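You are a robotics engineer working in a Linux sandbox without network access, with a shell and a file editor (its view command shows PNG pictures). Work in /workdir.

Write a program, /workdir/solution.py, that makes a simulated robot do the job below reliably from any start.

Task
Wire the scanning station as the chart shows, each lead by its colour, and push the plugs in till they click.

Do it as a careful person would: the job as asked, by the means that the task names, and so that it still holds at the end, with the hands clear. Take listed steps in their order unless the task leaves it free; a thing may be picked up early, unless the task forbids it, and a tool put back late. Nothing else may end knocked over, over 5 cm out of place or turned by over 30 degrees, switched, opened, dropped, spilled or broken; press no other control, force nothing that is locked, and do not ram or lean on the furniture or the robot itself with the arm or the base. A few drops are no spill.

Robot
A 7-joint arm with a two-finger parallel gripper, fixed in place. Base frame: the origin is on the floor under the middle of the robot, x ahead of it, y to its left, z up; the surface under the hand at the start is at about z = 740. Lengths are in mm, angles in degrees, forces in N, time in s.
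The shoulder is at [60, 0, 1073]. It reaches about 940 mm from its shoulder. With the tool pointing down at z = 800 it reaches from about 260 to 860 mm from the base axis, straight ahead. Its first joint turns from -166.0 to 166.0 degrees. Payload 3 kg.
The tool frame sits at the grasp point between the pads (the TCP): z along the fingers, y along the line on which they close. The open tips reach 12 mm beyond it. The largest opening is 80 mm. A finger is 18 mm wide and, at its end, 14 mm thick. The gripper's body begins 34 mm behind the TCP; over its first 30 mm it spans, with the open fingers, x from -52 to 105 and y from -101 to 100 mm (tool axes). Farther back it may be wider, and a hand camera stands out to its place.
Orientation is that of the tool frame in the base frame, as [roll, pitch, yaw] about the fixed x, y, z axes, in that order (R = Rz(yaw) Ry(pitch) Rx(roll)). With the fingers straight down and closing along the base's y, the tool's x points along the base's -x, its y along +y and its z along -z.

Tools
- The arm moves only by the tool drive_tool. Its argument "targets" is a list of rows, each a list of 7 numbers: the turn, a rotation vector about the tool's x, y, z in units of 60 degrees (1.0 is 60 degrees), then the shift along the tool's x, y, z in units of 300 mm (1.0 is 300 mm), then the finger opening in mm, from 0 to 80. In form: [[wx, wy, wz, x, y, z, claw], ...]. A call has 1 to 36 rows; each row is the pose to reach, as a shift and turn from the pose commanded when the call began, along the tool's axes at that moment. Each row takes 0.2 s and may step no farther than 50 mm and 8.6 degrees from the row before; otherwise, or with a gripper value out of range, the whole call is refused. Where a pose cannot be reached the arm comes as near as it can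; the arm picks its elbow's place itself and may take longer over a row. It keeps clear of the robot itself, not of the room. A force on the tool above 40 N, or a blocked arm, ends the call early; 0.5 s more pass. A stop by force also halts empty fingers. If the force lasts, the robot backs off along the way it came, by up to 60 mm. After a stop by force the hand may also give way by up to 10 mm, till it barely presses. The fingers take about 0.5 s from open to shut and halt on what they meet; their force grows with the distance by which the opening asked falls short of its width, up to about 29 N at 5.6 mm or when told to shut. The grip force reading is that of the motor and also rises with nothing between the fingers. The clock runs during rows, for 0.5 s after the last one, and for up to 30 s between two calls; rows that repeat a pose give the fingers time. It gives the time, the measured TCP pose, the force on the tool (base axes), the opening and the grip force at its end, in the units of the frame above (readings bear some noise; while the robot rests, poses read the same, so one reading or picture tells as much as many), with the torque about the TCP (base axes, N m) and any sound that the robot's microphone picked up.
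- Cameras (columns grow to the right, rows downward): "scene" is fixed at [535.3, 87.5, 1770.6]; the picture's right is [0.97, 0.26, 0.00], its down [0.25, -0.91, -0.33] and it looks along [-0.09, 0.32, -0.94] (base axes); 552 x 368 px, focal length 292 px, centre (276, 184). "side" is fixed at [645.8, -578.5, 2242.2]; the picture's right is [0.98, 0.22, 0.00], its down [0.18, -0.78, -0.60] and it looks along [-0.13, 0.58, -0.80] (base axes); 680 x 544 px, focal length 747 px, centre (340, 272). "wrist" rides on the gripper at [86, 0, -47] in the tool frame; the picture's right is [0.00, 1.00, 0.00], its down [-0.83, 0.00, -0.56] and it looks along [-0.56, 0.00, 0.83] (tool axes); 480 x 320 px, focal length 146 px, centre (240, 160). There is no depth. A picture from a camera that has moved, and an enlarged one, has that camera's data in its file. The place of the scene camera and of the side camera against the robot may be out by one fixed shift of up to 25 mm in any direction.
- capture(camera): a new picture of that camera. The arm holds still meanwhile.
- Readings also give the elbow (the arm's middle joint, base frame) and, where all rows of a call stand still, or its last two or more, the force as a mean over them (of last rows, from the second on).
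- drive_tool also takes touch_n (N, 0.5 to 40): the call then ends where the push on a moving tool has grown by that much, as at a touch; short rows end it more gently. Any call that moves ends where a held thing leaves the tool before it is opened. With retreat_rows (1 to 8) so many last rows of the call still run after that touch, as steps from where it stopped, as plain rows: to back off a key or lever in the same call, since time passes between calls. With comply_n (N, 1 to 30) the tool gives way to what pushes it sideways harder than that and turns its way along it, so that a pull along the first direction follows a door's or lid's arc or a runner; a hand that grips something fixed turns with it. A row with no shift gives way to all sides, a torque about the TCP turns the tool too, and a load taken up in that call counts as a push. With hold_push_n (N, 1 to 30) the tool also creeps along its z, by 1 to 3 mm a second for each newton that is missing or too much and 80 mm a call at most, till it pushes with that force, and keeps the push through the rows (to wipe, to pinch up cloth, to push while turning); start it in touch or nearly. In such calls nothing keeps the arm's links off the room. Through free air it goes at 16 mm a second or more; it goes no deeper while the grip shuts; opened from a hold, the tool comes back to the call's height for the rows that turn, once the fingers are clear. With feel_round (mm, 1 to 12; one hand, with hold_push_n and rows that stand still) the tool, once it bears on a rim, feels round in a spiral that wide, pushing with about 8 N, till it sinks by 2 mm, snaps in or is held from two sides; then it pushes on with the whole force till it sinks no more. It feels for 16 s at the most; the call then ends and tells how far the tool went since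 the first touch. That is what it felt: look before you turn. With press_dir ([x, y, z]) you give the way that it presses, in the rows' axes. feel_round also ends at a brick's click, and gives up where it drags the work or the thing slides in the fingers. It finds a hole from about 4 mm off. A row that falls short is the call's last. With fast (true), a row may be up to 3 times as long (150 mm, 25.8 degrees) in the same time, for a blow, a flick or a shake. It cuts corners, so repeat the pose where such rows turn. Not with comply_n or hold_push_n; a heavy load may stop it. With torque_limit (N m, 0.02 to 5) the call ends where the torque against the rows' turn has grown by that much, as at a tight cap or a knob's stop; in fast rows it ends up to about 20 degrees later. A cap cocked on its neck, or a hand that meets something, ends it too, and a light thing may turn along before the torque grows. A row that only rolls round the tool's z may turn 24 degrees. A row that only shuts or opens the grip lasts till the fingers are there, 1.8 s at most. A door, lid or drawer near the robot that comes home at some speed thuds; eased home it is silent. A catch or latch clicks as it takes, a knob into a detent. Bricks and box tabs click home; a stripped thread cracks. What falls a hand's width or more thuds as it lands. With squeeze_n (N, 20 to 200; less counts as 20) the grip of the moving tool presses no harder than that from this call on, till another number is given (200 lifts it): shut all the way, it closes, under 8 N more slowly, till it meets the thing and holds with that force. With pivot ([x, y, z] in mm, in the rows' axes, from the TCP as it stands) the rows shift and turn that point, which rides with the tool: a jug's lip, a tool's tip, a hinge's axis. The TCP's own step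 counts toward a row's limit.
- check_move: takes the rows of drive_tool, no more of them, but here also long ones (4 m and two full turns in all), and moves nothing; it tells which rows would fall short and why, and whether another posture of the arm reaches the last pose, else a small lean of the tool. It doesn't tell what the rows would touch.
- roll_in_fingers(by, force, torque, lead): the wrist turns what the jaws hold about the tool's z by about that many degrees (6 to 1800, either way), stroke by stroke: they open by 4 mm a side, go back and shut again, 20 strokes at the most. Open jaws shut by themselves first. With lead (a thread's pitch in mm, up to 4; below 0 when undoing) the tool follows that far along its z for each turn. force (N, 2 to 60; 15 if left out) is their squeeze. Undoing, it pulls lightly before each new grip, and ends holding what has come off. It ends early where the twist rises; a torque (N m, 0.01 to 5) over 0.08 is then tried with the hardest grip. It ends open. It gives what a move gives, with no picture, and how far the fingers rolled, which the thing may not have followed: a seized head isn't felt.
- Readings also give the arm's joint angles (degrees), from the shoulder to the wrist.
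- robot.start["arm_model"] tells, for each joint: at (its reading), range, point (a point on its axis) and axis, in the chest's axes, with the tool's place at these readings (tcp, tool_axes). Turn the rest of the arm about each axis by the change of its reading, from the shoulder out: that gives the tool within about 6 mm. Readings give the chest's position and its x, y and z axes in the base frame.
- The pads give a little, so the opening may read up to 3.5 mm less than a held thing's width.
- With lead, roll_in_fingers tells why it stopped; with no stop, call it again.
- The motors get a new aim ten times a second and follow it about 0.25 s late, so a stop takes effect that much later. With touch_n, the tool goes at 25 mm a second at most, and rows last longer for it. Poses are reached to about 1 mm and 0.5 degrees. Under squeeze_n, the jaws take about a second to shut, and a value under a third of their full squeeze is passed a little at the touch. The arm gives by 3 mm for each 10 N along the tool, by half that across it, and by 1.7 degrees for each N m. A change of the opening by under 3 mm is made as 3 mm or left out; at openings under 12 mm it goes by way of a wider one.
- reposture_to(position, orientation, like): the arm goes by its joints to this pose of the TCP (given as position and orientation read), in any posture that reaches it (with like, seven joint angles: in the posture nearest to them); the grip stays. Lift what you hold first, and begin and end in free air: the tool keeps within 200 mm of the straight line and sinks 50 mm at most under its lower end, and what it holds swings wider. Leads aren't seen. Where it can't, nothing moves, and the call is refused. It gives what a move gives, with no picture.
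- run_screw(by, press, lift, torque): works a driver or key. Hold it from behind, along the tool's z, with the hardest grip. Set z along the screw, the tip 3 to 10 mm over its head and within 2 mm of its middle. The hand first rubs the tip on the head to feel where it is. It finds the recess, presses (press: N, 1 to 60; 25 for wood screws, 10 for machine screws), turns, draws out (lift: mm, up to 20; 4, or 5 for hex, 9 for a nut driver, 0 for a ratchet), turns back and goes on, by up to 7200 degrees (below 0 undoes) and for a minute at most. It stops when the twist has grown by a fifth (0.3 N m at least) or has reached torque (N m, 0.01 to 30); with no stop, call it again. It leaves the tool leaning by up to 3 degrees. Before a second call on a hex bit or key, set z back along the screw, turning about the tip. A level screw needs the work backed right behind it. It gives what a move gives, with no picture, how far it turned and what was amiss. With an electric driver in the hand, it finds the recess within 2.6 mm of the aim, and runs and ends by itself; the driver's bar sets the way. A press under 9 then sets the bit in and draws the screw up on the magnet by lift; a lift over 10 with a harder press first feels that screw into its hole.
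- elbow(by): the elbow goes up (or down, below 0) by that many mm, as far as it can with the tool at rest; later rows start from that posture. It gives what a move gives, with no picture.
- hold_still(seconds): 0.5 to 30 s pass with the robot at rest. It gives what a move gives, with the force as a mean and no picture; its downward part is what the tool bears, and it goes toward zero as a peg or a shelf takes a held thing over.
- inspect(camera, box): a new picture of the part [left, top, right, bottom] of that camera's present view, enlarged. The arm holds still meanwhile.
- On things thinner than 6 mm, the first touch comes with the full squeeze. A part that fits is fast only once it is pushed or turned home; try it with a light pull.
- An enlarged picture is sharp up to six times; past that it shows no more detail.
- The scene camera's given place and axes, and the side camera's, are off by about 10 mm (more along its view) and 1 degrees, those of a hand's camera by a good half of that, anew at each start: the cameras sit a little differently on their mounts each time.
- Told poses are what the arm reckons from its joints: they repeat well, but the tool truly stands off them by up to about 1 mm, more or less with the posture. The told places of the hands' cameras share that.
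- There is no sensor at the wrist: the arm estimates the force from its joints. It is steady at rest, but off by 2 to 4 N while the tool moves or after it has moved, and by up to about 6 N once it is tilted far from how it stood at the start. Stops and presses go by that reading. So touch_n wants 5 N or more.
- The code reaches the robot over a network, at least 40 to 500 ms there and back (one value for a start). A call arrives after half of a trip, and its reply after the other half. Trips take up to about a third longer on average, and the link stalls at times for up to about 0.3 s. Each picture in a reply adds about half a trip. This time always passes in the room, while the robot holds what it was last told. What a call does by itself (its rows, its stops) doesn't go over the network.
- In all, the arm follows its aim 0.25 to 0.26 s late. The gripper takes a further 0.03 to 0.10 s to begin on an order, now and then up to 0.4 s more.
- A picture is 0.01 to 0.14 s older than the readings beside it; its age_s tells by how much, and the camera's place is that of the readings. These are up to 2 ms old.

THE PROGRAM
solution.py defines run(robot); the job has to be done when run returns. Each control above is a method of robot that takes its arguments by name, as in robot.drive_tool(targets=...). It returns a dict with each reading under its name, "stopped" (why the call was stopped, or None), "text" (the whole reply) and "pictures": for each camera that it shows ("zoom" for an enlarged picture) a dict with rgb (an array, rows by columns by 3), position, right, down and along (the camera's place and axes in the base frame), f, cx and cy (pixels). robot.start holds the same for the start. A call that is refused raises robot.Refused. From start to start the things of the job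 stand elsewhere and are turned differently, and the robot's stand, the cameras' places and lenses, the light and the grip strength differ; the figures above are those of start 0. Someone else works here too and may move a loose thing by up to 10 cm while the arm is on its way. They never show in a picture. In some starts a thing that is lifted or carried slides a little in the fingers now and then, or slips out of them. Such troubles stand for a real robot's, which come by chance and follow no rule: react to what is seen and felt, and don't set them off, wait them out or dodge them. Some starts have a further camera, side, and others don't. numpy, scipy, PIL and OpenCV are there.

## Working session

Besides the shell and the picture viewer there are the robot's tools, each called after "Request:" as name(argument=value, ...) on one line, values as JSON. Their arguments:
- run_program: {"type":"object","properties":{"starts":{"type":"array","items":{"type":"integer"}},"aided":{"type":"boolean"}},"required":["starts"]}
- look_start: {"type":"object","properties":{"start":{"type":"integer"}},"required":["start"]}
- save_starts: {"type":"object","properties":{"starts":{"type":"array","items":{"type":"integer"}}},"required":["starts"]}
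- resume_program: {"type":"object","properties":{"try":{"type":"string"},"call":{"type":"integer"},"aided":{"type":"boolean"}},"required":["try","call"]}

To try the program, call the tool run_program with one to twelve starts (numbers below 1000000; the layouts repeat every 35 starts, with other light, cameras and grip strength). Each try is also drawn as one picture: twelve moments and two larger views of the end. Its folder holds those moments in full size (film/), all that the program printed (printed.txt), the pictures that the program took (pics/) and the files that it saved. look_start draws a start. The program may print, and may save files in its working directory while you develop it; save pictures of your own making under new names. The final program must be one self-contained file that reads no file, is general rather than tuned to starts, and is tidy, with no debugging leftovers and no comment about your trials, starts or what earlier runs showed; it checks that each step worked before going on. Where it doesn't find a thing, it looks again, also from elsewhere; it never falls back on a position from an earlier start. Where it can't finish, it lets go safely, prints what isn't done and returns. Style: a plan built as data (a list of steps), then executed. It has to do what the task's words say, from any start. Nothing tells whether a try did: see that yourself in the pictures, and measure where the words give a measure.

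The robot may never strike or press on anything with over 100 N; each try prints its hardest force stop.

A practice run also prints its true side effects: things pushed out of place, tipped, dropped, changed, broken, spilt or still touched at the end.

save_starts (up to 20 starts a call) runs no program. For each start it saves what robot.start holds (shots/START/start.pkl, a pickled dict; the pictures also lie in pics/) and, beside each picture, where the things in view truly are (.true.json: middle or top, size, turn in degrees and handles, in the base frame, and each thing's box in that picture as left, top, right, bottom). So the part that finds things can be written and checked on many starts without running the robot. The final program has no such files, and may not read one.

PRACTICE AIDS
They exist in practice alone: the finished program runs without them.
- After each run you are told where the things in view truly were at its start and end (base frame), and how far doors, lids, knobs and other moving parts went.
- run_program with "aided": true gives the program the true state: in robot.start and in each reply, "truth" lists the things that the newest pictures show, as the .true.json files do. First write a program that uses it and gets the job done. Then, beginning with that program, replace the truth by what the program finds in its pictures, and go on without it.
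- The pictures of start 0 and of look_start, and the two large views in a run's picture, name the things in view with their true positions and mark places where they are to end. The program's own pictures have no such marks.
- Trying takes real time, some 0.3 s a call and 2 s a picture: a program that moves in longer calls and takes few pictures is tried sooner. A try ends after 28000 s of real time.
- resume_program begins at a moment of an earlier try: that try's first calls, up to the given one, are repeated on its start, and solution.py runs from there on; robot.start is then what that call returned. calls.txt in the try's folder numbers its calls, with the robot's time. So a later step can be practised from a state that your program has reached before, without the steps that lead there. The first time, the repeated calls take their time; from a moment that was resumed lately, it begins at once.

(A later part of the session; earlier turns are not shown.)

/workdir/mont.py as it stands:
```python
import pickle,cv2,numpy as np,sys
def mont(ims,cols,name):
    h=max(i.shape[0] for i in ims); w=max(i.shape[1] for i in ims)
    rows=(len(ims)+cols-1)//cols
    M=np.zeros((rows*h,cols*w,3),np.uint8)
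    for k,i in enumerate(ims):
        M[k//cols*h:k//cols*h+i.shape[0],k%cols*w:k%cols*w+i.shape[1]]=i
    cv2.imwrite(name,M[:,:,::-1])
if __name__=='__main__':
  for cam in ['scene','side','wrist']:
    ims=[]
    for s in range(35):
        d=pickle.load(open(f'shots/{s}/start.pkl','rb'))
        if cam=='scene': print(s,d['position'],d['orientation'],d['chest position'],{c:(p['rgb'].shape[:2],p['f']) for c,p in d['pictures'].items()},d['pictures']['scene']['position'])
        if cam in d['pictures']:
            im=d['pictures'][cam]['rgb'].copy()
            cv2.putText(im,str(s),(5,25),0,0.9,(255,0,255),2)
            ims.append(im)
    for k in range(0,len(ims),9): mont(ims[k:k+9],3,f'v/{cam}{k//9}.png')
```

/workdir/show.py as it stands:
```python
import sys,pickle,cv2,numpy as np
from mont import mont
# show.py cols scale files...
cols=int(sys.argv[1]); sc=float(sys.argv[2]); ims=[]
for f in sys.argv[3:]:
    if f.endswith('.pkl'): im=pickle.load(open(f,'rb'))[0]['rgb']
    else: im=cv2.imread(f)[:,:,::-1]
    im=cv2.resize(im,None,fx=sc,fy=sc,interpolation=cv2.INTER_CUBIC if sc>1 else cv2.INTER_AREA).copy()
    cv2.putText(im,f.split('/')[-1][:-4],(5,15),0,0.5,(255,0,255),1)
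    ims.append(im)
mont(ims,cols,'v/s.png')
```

View /workdir/runs/011_start0/film.png

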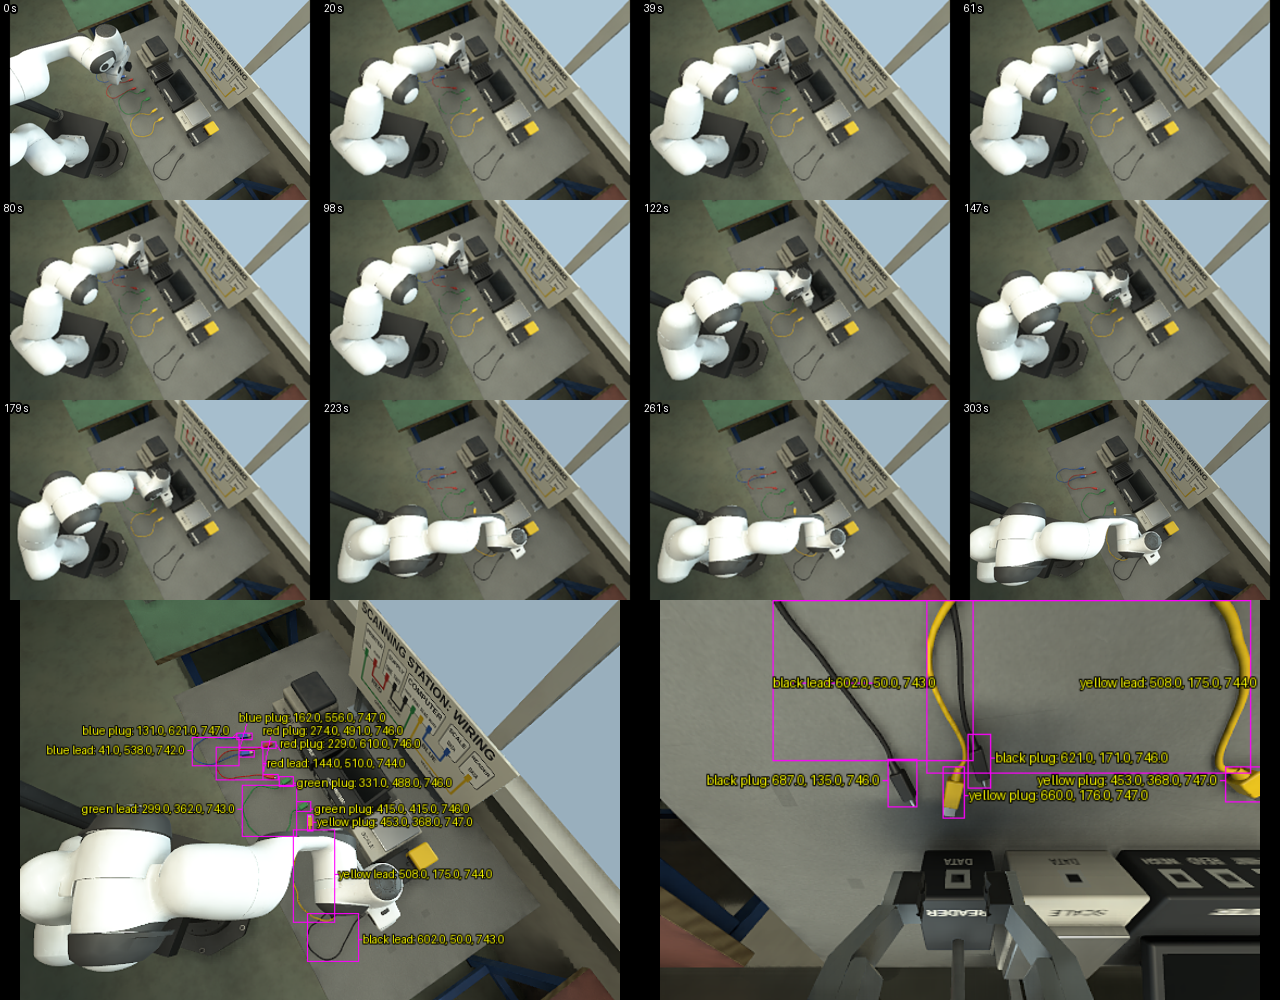

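```bash
mkdir -p /workdir/src && cd /workdir/src && cat > a_head.py <<'EOF'
"""Wire the scanning station: every lead into the two sockets that the chart gives its colour.

Once the row of sockets is found, all places are in the station's frame: the origin lies on
the bench under the PRINT socket, x points into the devices, y to the left, z up.
Lengths are in mm, angles in degrees, forces in N.
"""
import itertools
import math
from collections import namedtuple

import cv2
import numpy as np
from scipy import ndimage
from scipy.optimize import least_squares
from scipy.spatial.transform import Rotation

# ---------------------------------------------------------------- the equipment

Socket = namedtuple("Socket", "y hole framed")      # framed: a light plate on a dark device
SOCKETS = {
    "printer DATA": Socket(334.2, "flat", False),
    "printer POWER": Socket(269.1, "round", False),
    "supply ONE": Socket(180.9, "round", True),
    "supply TWO": Socket(127.1, "round", True),
    "computer POWER": Socket(52.1, "round", True),
    "computer PRINT": Socket(0.0, "flat", True),
    "computer READ": Socket(-52.0, "square", True),
    "computer WEIGH": Socket(-104.0, "square", True),
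    "scale DATA": Socket(-216.1, "square", False),
    "reader DATA": Socket(-338.8, "square", True),
}
HOLES = {"round": (6.6, 6.6), "flat": (13.4, 5.8), "square": (13.1, 9.0)}
SOCKET_HEIGHT = 42.3
DEVICE_HEIGHT = 65.0
DEVICE_SPAN = (-382.0, 376.0)
BENCH_EDGE = -303.0
BENCH_LEVEL = 740.0

Shape = namedtuple("Shape", "width height tip hue")
PLUGS = {
    "red": Shape(13, 13, 10, 28),
    "black": Shape(13, 13, 10, None),
    "green": Shape(17, 12, 9, 172),
    "yellow": Shape(16, 14, 13, 74),
    "blue": Shape(16, 14, 13, 252),
}
HALF_BODY = 15.0
BOOT_LENGTH, BOOT_RADII = 12.0, (4.0, 2.8)
EDGE_RADIUS = 1.6

SHOULDER = np.array([60.0, 0.0])
CAMERA_PLACE = np.array([86.0, 0.0, -47.0])
CAMERA_AXES = np.array([[0, -0.8265, -0.5628], [1, 0, 0], [0, -0.5628, 0.8265]])
UP = np.array([0.0, 0.0, 1.0])


class Setback(Exception):
    """A step did not work this time."""


# ---------------------------------------------------------------- geometry

def vec(x, y, z=0.0):
    return np.array([x, y, z], float)


def toward(heading):
    return vec(math.cos(math.radians(heading)), math.sin(math.radians(heading)))


def bearing(direction):
    return math.degrees(math.atan2(direction[1], direction[0]))


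def wrap(angle):
    return (angle + 180) % 360 - 180


def turn(rotation_vector):
    return Rotation.from_rotvec(rotation_vector, degrees=True).as_matrix()


def tool_axes(heading, lean=0.0):
    """Fingers down, the camera behind them; a positive lean swings the fingertips forward."""
    return turn(UP * heading) @ np.diag([-1.0, 1.0, -1.0]) @ turn([0, -lean, 0])


def box_corners(centre, half):
    return centre + np.array(list(itertools.product((-1, 1), repeat=3))) * half


class View:
    """A wrist picture and the camera that took it."""

    def __init__(self, picture, arm):
        self.picture = picture
        self.rgb = picture["rgb"].astype(np.float32)
        self.f = picture["f"]
        self.centre = np.array([picture["cx"], picture["cy"]], float)
        self.place(arm.frame, arm.origin, arm.mount)

    def place(self, frame, origin, mount):
        axes = np.column_stack([self.picture[k] for k in ("right", "down", "along")])
        self.eye = frame.T @ (self.picture["position"] + axes @ mount[:3] - origin)
        self.axes = frame.T @ axes @ turn(mount[3:])

    def project(self, points):
        local = (points - self.eye) @ self.axes
        return self.centre + self.f * local[..., :2] / np.maximum(local[..., 2:], 1e-3)

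    def sample(self, image, points, outside=np.nan):
        pixels = np.clip(self.project(points) - 0.5, -1e4, 1e4).astype(np.float32)
        return cv2.remap(image, pixels[..., 0], pixels[..., 1], cv2.INTER_LINEAR,
                         borderMode=cv2.BORDER_CONSTANT, borderValue=(outside,) * 4)


# ---------------------------------------------------------------- the arm

class Arm:
    """Moves and pictures in a frame of choice; keeps track of the commanded pose."""

    def __init__(self, robot):
        self.robot = robot
        self.reply = robot.start
        self.frame, self.origin, self.mount = np.eye(3), UP * BENCH_LEVEL, np.zeros(6)
        self.opening = min(80.0, robot.start["finger_gap"])
        self.aim = self.measured()
        self.sounds = []

    def measured(self):
        axes = Rotation.from_euler("xyz", self.reply["orientation"], degrees=True).as_matrix()
        return np.array(self.reply["position"], float), axes

    @property
    def position(self):
        return self.frame.T @ (self.measured()[0] - self.origin)

    @property
    def axes(self):
        return self.frame.T @ self.measured()[1]

    @property
    def target(self):
        return self.frame.T @ (self.aim[0] - self.origin)

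    @property
    def heading(self):
        return self.unwound(bearing(self.frame.T @ self.aim[1][:, 1]) - 90, self.target)

    @property
    def lean(self):
        return math.degrees(math.asin(-self.aim[1][2, 0]))

    @property
    def force(self):
        return self.frame.T @ self.reply["wrist_force"]

    @property
    def gap(self):
        return self.reply["finger_gap"]

    def azimuth(self, position):
        return bearing(self.origin + self.frame @ position) - bearing(self.frame[:, 0])

    def unwound(self, heading, position):
        """The heading as the last joint counts it at this place."""
        middle = self.azimuth(position) + 45
        return middle + wrap(heading - middle)

    def can_turn_to(self, heading, position):
        return abs(wrap(heading - self.azimuth(position) - 45)) < 158

    def can_reach(self, position, heading=0.0, lean=0.0):
        wrist = self.origin + self.frame @ (position - 200 * tool_axes(heading, lean)[:, 2])
        return 270 < np.linalg.norm(wrist[:2] - SHOULDER) < 790 and self.can_turn_to(heading, position)

    def drive(self, rows, **options):
        self.reply = self.robot.drive_tool(targets=rows, **options)
        if self.reply.get("heard"):
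            self.sounds.append(str(self.reply["heard"]))
        if self.reply["stopped"]:
            self.aim = self.measured()
        return not self.reply["stopped"]

    def go(self, position=None, heading=None, lean=None, opening=None, step=45.0, rest=0, **options):
        """Move in a straight line; tell whether the move ran to its end."""
        position = self.target if position is None else position
        heading = self.heading if heading is None else self.unwound(heading, position)
        lean = self.lean if lean is None else lean
        self.opening = self.opening if opening is None else opening
        begin, end = np.r_[self.target, self.heading, self.lean], np.r_[position, heading, lean]
        span = end - begin
        count = math.ceil(max(1, np.linalg.norm(span[:3]) / step, np.linalg.norm(span[3:]) / 7))
        poses = [(self.origin + self.frame @ p[:3], self.frame @ tool_axes(*p[3:]))
                 for p in np.linspace(begin, end, count + 1)[1:]]
        poses += poses[-1:] * rest
        for first in range(0, len(poses), 24):
            batch = poses[first:first + 24]
            place, axes = self.aim
            rows = [[*(Rotation.from_matrix(axes.T @ a).as_rotvec(degrees=True) / 60).tolist(),
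                     *(axes.T @ (p - place) / 300).tolist(), float(self.opening)] for p, a in batch]
            if not self.drive(rows, **options):
                return False
            self.aim = batch[-1]
        return True

    def travel(self, position, heading=0.0, lean=0.0, opening=None):
        """Move the empty hand through free air, where it has to end as commanded."""
        if not self.go(position, heading, lean, opening):
            raise Setback("the arm met something on its way")
        place, axes = self.measured()
        twist = Rotation.from_matrix(axes.T @ self.aim[1]).magnitude()
        if np.linalg.norm(place - self.aim[0]) > 1.2 or math.degrees(twist) > 0.6:
            self.aim = place, axes

    def look(self, points=None):
        """A picture from the wrist, enlarged to the given points."""
        if points is None:
            return View(self.robot.capture(camera="wrist")["pictures"]["wrist"], self)
        lens = self.robot.start["pictures"]["wrist"]
        size = np.array(lens["rgb"].shape[1::-1])
        local = ((points - self.position) @ self.axes - CAMERA_PLACE) @ CAMERA_AXES
        pixels = [lens["cx"], lens["cy"]] + lens["f"] * local[:, :2] / np.maximum(local[:, 2:], 1)
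        low, high = np.clip(pixels.min(0) - 4, 0, size), np.clip(pixels.max(0) + 4, 0, size)
        extent = np.ceil(size * np.clip(((high - low) / size).max(), 1 / 6, 1))
        corner = np.clip(np.round((low + high - extent) / 2), 0, size - extent)
        box = [int(v) for v in (*corner, *(corner + extent))]
        return View(self.robot.inspect(camera="wrist", box=box)["pictures"]["zoom"], self)


EOF
cat > b_station.py <<'EOF'
# ---------------------------------------------------------------- finding the station

def socket_place(name):
    return vec(0, SOCKETS[name].y, SOCKET_HEIGHT)


def find_row(view):
    """Search a picture for the row of framed sockets: (share that matches, origin, heading)."""
    shade = np.log(view.rgb.min(2) + 12)
    cell = 3.0
    ahead, across = np.arange(90, 600, cell), np.arange(-660, 661, cell)
    framed = [round(s.y / cell) for s in SOCKETS.values() if s.framed]
    facing = bearing(view.axes[:, 1] + view.axes[:, 2])
    best = (0.0, None, None)
    for heading in facing + np.arange(-60, 61):
        floor = (view.eye * [1, 1, 0] + ahead[:, None, None] * toward(heading)
                 + across[None, :, None] * toward(heading + 90))
        hole, under, over, case = (view.sample(shade, floor + UP * (SOCKET_HEIGHT + rise))
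                                   for rise in (0, -7.5, 7.5, 17))
        plate = (np.roll(hole, 3, 1) + np.roll(hole, -3, 1) + under + over) / 4
        case = np.maximum(np.maximum(np.roll(hole, 7, 1), np.roll(hole, -7, 1)), case)
        match = np.nan_to_num(np.clip(np.minimum(plate - case, 3 * (plate - hole)), 0, 0.5)) * 2
        match = (cv2.dilate(match, np.ones((3, 3))) + 0.2 * match) / 1.2
        total = np.mean([np.roll(match, -shift, 1) for shift in framed], 0)
        peak = np.unravel_index(total.argmax(), total.shape)
        if total[peak] > best[0]:
            best = (float(total[peak]), floor[peak], heading)
    return best


def socket_pattern(socket, cell):
    size = (32, 28) if socket.framed else (23, 19)
    y, z = np.meshgrid(*(np.arange(-n / 2 + cell / 8, n / 2, cell / 4) for n in size))
    width, height = HOLES[socket.hole]
    if socket.hole == "round":
        outside = np.hypot(y, z) - width / 2
    else:
        outside = np.maximum(abs(y) - width / 2, abs(z) - height / 2)
    pattern = np.where(outside < 0, 0.25, np.where(outside < 0.7, 0.75, 1.0)).astype(np.float32)
    pattern[(abs(y) > 13) | (abs(z) > 11)] = 0.2
    return cv2.resize(pattern, None, fx=0.25, fy=0.25, interpolation=cv2.INTER_AREA)


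def match_socket(view, name, search, cell=0.25):
    """The pixel at which an empty socket shows, or None."""
    pattern = socket_pattern(SOCKETS[name], cell)
    margin = round(search / cell)
    z, y = ((np.arange(n + 2 * margin) - (n - 1) / 2 - margin) * cell for n in pattern.shape)
    face = socket_place(name) + y[None, :, None] * vec(0, 1) + z[:, None, None] * UP
    score = cv2.matchTemplate(view.sample(view.rgb.mean(2), face, 0.0), pattern, cv2.TM_CCOEFF_NORMED)
    row, column = np.unravel_index(score.argmax(), score.shape)
    if score.max() < 0.8 or max(abs(row - margin), abs(column - margin)) == margin:
        return None
    return view.project(socket_place(name) + vec(0, column - margin, row - margin) * cell)


def fit_station(arm, views, search):
    """Refine the station's frame and the camera's seat on the hand; count the sightings that agree."""
    sightings = []
    for view, names in views:
        view.place(arm.frame, arm.origin, arm.mount)
        found = ((name, match_socket(view, name, search)) for name in names)
        sightings += [(view, socket_place(name), pixel) for name, pixel in found if pixel is not None]

    def misses(v):
        for view, _ in views:
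            view.place(turn(UP * v[3]), v[:3], v[4:])
        seen = [(view.project(place) - pixel) / view.f * np.linalg.norm(place - view.eye)
                for view, place, pixel in sightings]
        expected = np.r_[(v[2] - BENCH_LEVEL) / 3, v[4:7] / 6, v[7:] / 0.6] * 0.5
        return np.concatenate([expected, *seen])

    fit = least_squares(misses, np.r_[arm.origin, bearing(arm.frame[:, 0]), arm.mount],
                        loss="soft_l1", f_scale=0.4)
    arm.origin, arm.frame, arm.mount = fit.x[:3], turn(UP * fit.x[3]), fit.x[4:]
    return int(np.sum(np.linalg.norm(fit.fun[7:].reshape(-1, 2), axis=1) < 1.0))


def measure_station(arm):
    """Look at the sockets from several sides; tell whether they are where the frame says."""
    views = []
    for y, heading, distance, height, lean in [
            (-26, 0, 130, 210, 0), (-26, 40, 110, 160, 0), (-26, 0, 80, 140, 0), (-26, -40, 110, 160, 0),
            (-26, 0, 90, 120, 22), (-270, 0, 90, 170, 0), (150, 0, 90, 170, 0), (290, 0, 90, 170, 0)]:
        arm.travel(vec(0, y, height) - toward(heading) * distance, heading, lean)
        names = [name for name, socket in SOCKETS.items() if abs(socket.y - y) < 125]
        corners = np.concatenate([box_corners(socket_place(name), vec(0, 28, 28)) for name in names])
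        views.append((arm.look(corners), names))
    fit_station(arm, views, 20)
    return fit_station(arm, views, 8) >= 0.6 * sum(len(names) for _, names in views)


def find_station(arm):
    """Face the row of sockets, looking round if need be, and make the station's frame the arm's."""
    share, origin, _ = find_row(View(arm.robot.start["pictures"]["wrist"], arm))
    first = bearing(origin if share > 0.65 else arm.position)
    for change, distance in itertools.product((0, -30, 30, -65, 65), (470, 400)):
        arm.frame, arm.origin, arm.mount = np.eye(3), UP * BENCH_LEVEL, np.zeros(6)
        arm.travel(arm.target * [1, 1, 0] + UP * max(arm.target[2], 270), arm.heading)
        arm.travel(toward(first + change) * distance + UP * 270, first + change)
        share, origin, heading = find_row(arm.look())
        if share > 0.7:
            arm.frame, arm.origin = turn(UP * heading), origin + UP * BENCH_LEVEL
            if measure_station(arm):
                return
    raise Setback("the row of sockets was not found")


EOF
cat > dev_collect.py <<'EOF'
import pickle
def run(robot):
    arm=Arm(robot); find_station(arm)
    print('station',arm.origin.round(1),round(bearing(arm.frame[:,0]),2),arm.mount.round(2),'t',arm.reply['clock'])
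    out=dict(frame=arm.frame,origin=arm.origin,mount=arm.mount,survey=[],close=[])
    truth={}
    for t in robot.start['truth']:
        if t['name'].endswith('plug'): truth[tuple(t['centre'])]=t
    for y in (340,0,-340):
        arm.travel(vec(-110,y,290),0,-15)
        v=arm.look(box_corners(vec(-160,y,0),vec(145,225,0))); out['survey'].append(v.picture)
    r=robot.capture(camera='scene'); truth={tuple(t['centre']):t for t in r['truth'] if t['name'].endswith('plug')}
    arm.travel(vec(-140,0,330),0,-15); r=robot.capture(camera='wrist'); truth.update({tuple(t['centre']):t for t in r['truth'] if t['name'].endswith('plug')})
    out['truth']=list(truth.values())
    for t in sorted(out['truth'],key=lambda t:(arm.frame.T@t['centre'])[1]):
        p=arm.frame.T@(t['centre']-arm.origin); pics=[]
        x=min(p[0]+75,-55)
        for dx,dy in((0,0),(-90,70),(-90,-70)):
            q=vec(x+dx,p[1]+dy,140)
            while not arm.can_reach(q): q+= (arm.frame.T@(vec(480*.707,480*.707)-arm.origin)*[1,1,0]-q*[1,1,0])*.05
            arm.travel(q); pics.append(arm.look(box_corners(p*[1,1,0]+UP*12,vec(45,45,12))).picture)
        out['close'].append((t,pics))
    pickle.dump(out,open('data.dat','wb'))
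EOF
cat a_head.py b_station.py dev_collect.py > ../solution.py; python -c "import ast;ast.parse(open('../solution.py').read())"
```

```text
(no output)
```

Request:
run_program(starts=[2,8,28], aided=true)

```text
start 2: the program ran to its end; ended at 83 s after 88 calls; force stops 0; side effects: none; picture: runs/012_start2/film.png
truly, at the start (base frame, mm): red lead middle [197.0, 402.0, 741.0]; red plug middle [249.0, 511.0, 747.0], turned -43.0 degrees; red plug middle [300.0, 463.0, 747.0], turned -42.0 degrees; black lead middle [522.0, 266.0, 743.0]; black plug middle [592.0, 364.0, 746.0], turned -53.0 degrees; black plug middle [635.0, 306.0, 746.0], turned -53.0 degrees; green lead middle [250.0, 483.0, 743.0]; green plug middle [353.0, 548.0, 746.0], turned -75.0 degrees; green plug middle [371.0, 478.0, 746.0], turned -73.0 degrees; yellow lead middle [347.0, 407.0, 744.0]; yellow plug middle [463.0, 483.0, 747.0], turned -76.0 degrees; yellow plug middle [480.0, 413.0, 747.0], turned -76.0 degrees; blue lead middle [53.0, 748.0, 743.0]; blue plug middle [150.0, 822.0, 747.0], turned -70.0 degrees; blue plug middle [175.0, 754.0, 747.0], turned -70.0 degrees
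truly, at the end (base frame, mm): red lead middle [197.0, 402.0, 741.0]; red plug middle [249.0, 511.0, 747.0], turned -43.0 degrees; red plug middle [300.0, 463.0, 747.0], turned -42.0 degrees; black lead middle [522.0, 266.0, 743.0]; black plug middle [592.0, 364.0, 746.0], turned -53.0 degrees; black plug middle [635.0, 306.0, 746.0], turned -53.0 degrees; green lead middle [250.0, 483.0, 743.0]; green plug middle [353.0, 548.0, 746.0], turned -75.0 degrees; green plug middle [371.0, 478.0, 746.0], turned -73.0 degrees; yellow lead middle [347.0, 407.0, 744.0]; yellow plug middle [463.0, 483.0, 747.0], turned -76.0 degrees; yellow plug middle [480.0, 413.0, 747.0], turned -76.0 degrees; blue lead middle [53.0, 748.0, 743.0]; blue plug middle [150.0, 822.0, 747.0], turned -70.0 degrees; blue plug middle [175.0, 754.0, 747.0], turned -70.0 degrees
station [475.5 549.9 740.8] 45.07 [ 2.13  0.43 -0.08  0.22 -0.74  0.14] t 23.0

start 8: the program ran to its end; ended at 91 s after 88 calls; force stops 0; side effects: none; picture: runs/012_start8/film.png
truly, at the start (base frame, mm): red lead middle [221.0, 495.0, 748.0]; red plug middle [286.0, 597.0, 746.0], turned -50.0 degrees; red plug middle [333.0, 542.0, 746.0], turned -50.0 degrees; black lead middle [546.0, 80.0, 743.0]; black plug middle [616.0, 179.0, 746.0], turned -53.0 degrees; black plug middle [659.0, 121.0, 746.0], turned -53.0 degrees; green lead middle [336.0, 344.0, 743.0]; green plug middle [439.0, 407.0, 746.0], turned -76.0 degrees; green plug middle [457.0, 337.0, 746.0], turned -76.0 degrees; yellow lead middle [426.0, 163.0, 742.0]; yellow plug middle [494.0, 266.0, 747.0], turned -50.0 degrees; yellow plug middle [540.0, 211.0, 747.0], turned -51.0 degrees; blue lead middle [137.0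, 399.0, 741.0]; blue plug middle [179.0, 514.0, 747.0], turned -37.0 degrees; blue plug middle [236.0, 470.0, 747.0], turned -37.0 degrees
truly, at the end (base frame, mm): red lead middle [221.0, 495.0, 748.0]; red plug middle [286.0, 597.0, 746.0], turned -50.0 degrees; red plug middle [333.0, 542.0, 746.0], turned -50.0 degrees; black lead middle [546.0, 80.0, 743.0]; black plug middle [616.0, 179.0, 746.0], turned -53.0 degrees; black plug middle [659.0, 121.0, 746.0], turned -53.0 degrees; green lead middle [336.0, 344.0, 743.0]; green plug middle [439.0, 407.0, 746.0], turned -76.0 degrees; green plug middle [457.0, 337.0, 746.0], turned -76.0 degrees; yellow lead middle [426.0, 163.0, 742.0]; yellow plug middle [494.0, 266.0, 747.0], turned -50.0 degrees; yellow plug middle [540.0, 211.0, 747.0], turned -51.0 degrees; blue lead middle [137.0, 399.0, 741.0]; blue plug middle [179.0, 514.0, 747.0], turned -37.0 degrees; blue plug middle [236.0, 470.0, 747.0], turned -37.0 degrees
station [511.5 443.  739.1] 45.0 [-2.96  3.03  9.22  0.06  0.15 -0.47] t 23.4

start 28: the program ran to its end; ended at 110 s after 88 calls; force stops 0; side effects: none; picture: runs/012_start28/film.png
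truly, at the start (base frame, mm): red lead middle [248.0, 535.0, 744.0]; red plug middle [308.0, 641.0, 746.0], turned -45.0 degrees; red plug middle [355.0, 585.0, 746.0], turned -46.0 degrees; black lead middle [620.0, 160.0, 743.0]; black plug middle [721.0, 227.0, 746.0], turned -74.0 degrees; black plug middle [741.0, 158.0, 746.0], turned -74.0 degrees; green lead middle [320.0, 464.0, 745.0]; green plug middle [440.0, 524.0, 746.0], turned -74.0 degrees; green plug middle [428.0, 457.0, 746.0], turned -74.0 degrees; yellow lead middle [535.0, 244.0, 744.0]; yellow plug middle [613.0, 340.0, 747.0], turned -54.0 degrees; yellow plug middle [654.0, 282.0, 747.0], turned -59.0 degrees; blue lead middle [215.0, 541.0, 743.0]; blue plug middle [267.0, 652.0, 747.0], turned -43.0 degrees; blue plug middle [320.0, 603.0, 747.0], turned -43.0 degrees
truly, at the end (base frame, mm): red lead middle [248.0, 535.0, 744.0]; red plug middle [308.0, 641.0, 746.0], turned -45.0 degrees; red plug middle [355.0, 585.0, 746.0], turned -46.0 degrees; black lead middle [620.0, 160.0, 743.0]; black plug middle [721.0, 227.0, 746.0], turned -74.0 degrees; black plug middle [741.0, 158.0, 746.0], turned -74.0 degrees; green lead middle [320.0, 464.0, 745.0]; green plug middle [440.0, 524.0, 746.0], turned -74.0 degrees; green plug middle [428.0, 457.0, 746.0], turned -74.0 degrees; yellow lead middle [535.0, 244.0, 744.0]; yellow plug middle [613.0, 340.0, 747.0], turned -54.0 degrees; yellow plug middle [654.0, 282.0, 747.0], turned -59.0 degrees; blue lead middle [215.0, 541.0, 743.0]; blue plug middle [267.0, 652.0, 747.0], turned -43.0 degrees; blue plug middle [320.0, 603.0, 747.0], turned -43.0 degrees
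station [512.9 513.6 740.4] 44.97 [-2.59  3.28  3.7  -0.38  0.86  0.22] t 27.0
```

```bash
cd /workdir/src && cat > dv.py <<'EOF'
import pickle,sys,glob,types
sys.path.insert(0,'/workdir')
from mont import mont
def load_code(parts):
    m=types.ModuleType('sol'); src=''.join(open('/workdir/src/'+p).read() for p in parts)
    exec(compile(src,'sol','exec'),m.__dict__); return m
def L(f): return pickle.load(open(f,'rb'))
class FakeArm:
    def __init__(s,d): s.frame,s.origin,s.mount=d['frame'],d['origin'],d['mount']
EOF
cat > t2.py <<'EOF'
from dv import *
globals().update(load_code(['a_head.py','b_station.py']).__dict__)
ims=[]
for f in sorted(glob.glob('../runs/012_*/data.dat')):
    d=L(f); arm=FakeArm(d); V=[View(p,arm) for p in d['survey']]
    xs=-np.arange(-20,320.); ys=-np.arange(-600,600.)
    P=np.stack(np.broadcast_arrays(xs[:,None],ys[None],10.),-1)
    I=[v.sample(v.rgb,P,0) for v in V]; k=np.argmin([abs(ys-v.eye[1]) for v in V],0)
    ims.append(np.choose(k[None,:,None],I).astype(np.uint8)); print(V[0].rgb.shape,V[0].f,V[0].eye)
mont(ims,1,'../v/s.png')
EOF
python t2.py
```

```text
(320, 480, 3) 304.5 [-181.20918983  344.22004811  359.65825924]
(320, 480, 3) 303.9 [-175.54955454  337.29671143  356.32390395]
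(320, 480, 3) 302.5 [-174.18908276  337.11180669  349.75638833]
```

View /workdir/v/s.png

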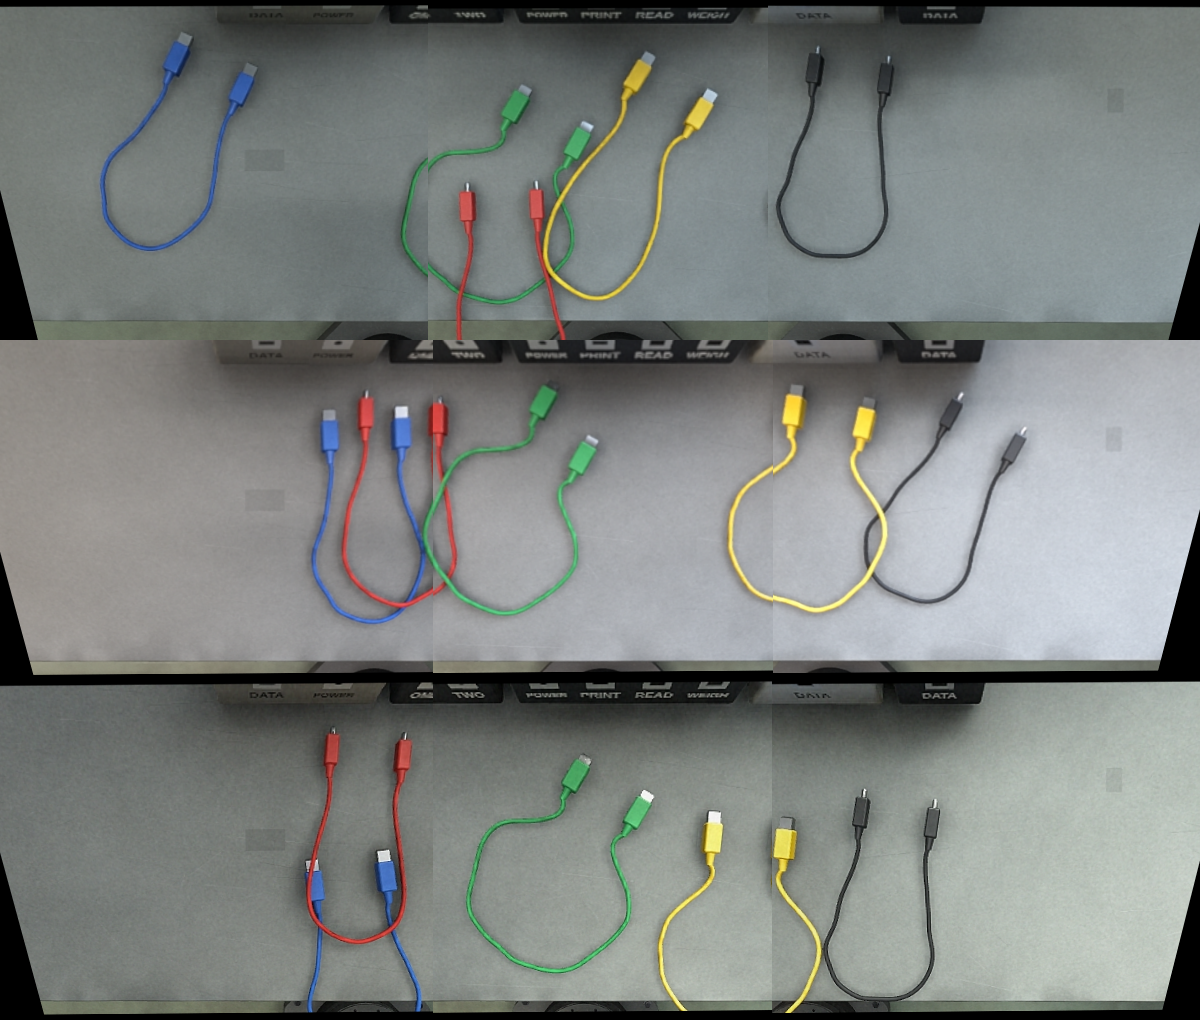

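```bash
cd /workdir; D=runs/009_start2; python show.py 3 0.7 $D/p9_sv.pkl $D/p9_near.pkl $D/p9_g.pkl; python - <<'EOF'
import pickle
for n in ['p9_top','p9_near','p9_g']:
    p,r,t=pickle.load(open(f'/workdir/runs/009_start2/{n}.pkl','rb')); print(n,r['position'],r['orientation'],r['joint angles'],r['wrist_force'])
EOF
grep -n "touch_n" runs/009_start2/calls.txt | tail -12 | cut -c1-200; sed -n 1,5p runs/009_start2/calls.txt | cut -c1-200
```

```text
p9_top [225.2, 754.4, 878.5] [179.0, 1.3, -160.0] [72.3, 53.6, 8.6, 65.4, -8.6, 60.0, 61.6] [0.1, -0.8, 1.2]
p9_near [188.7, 742.6, 802.3] [178.9, 1.4, -160.0] [74.5, 56.4, 8.2, 72.3, -9.6, 50.3, 65.0] [1.3, -1.2, -1.7]
p9_g [189.7, 743.8, 766.6] [178.9, 1.3, -160.0] [74.7, 60.8, 7.8, 69.9, -9.8, 48.4, 64.9] [-1.1, 1.6, 0.5]
1 3.2 s drive_tool
2 3.3 s capture
3 5.8 s drive_tool
4 5.8 s inspect
5 7.4 s drive_tool
```

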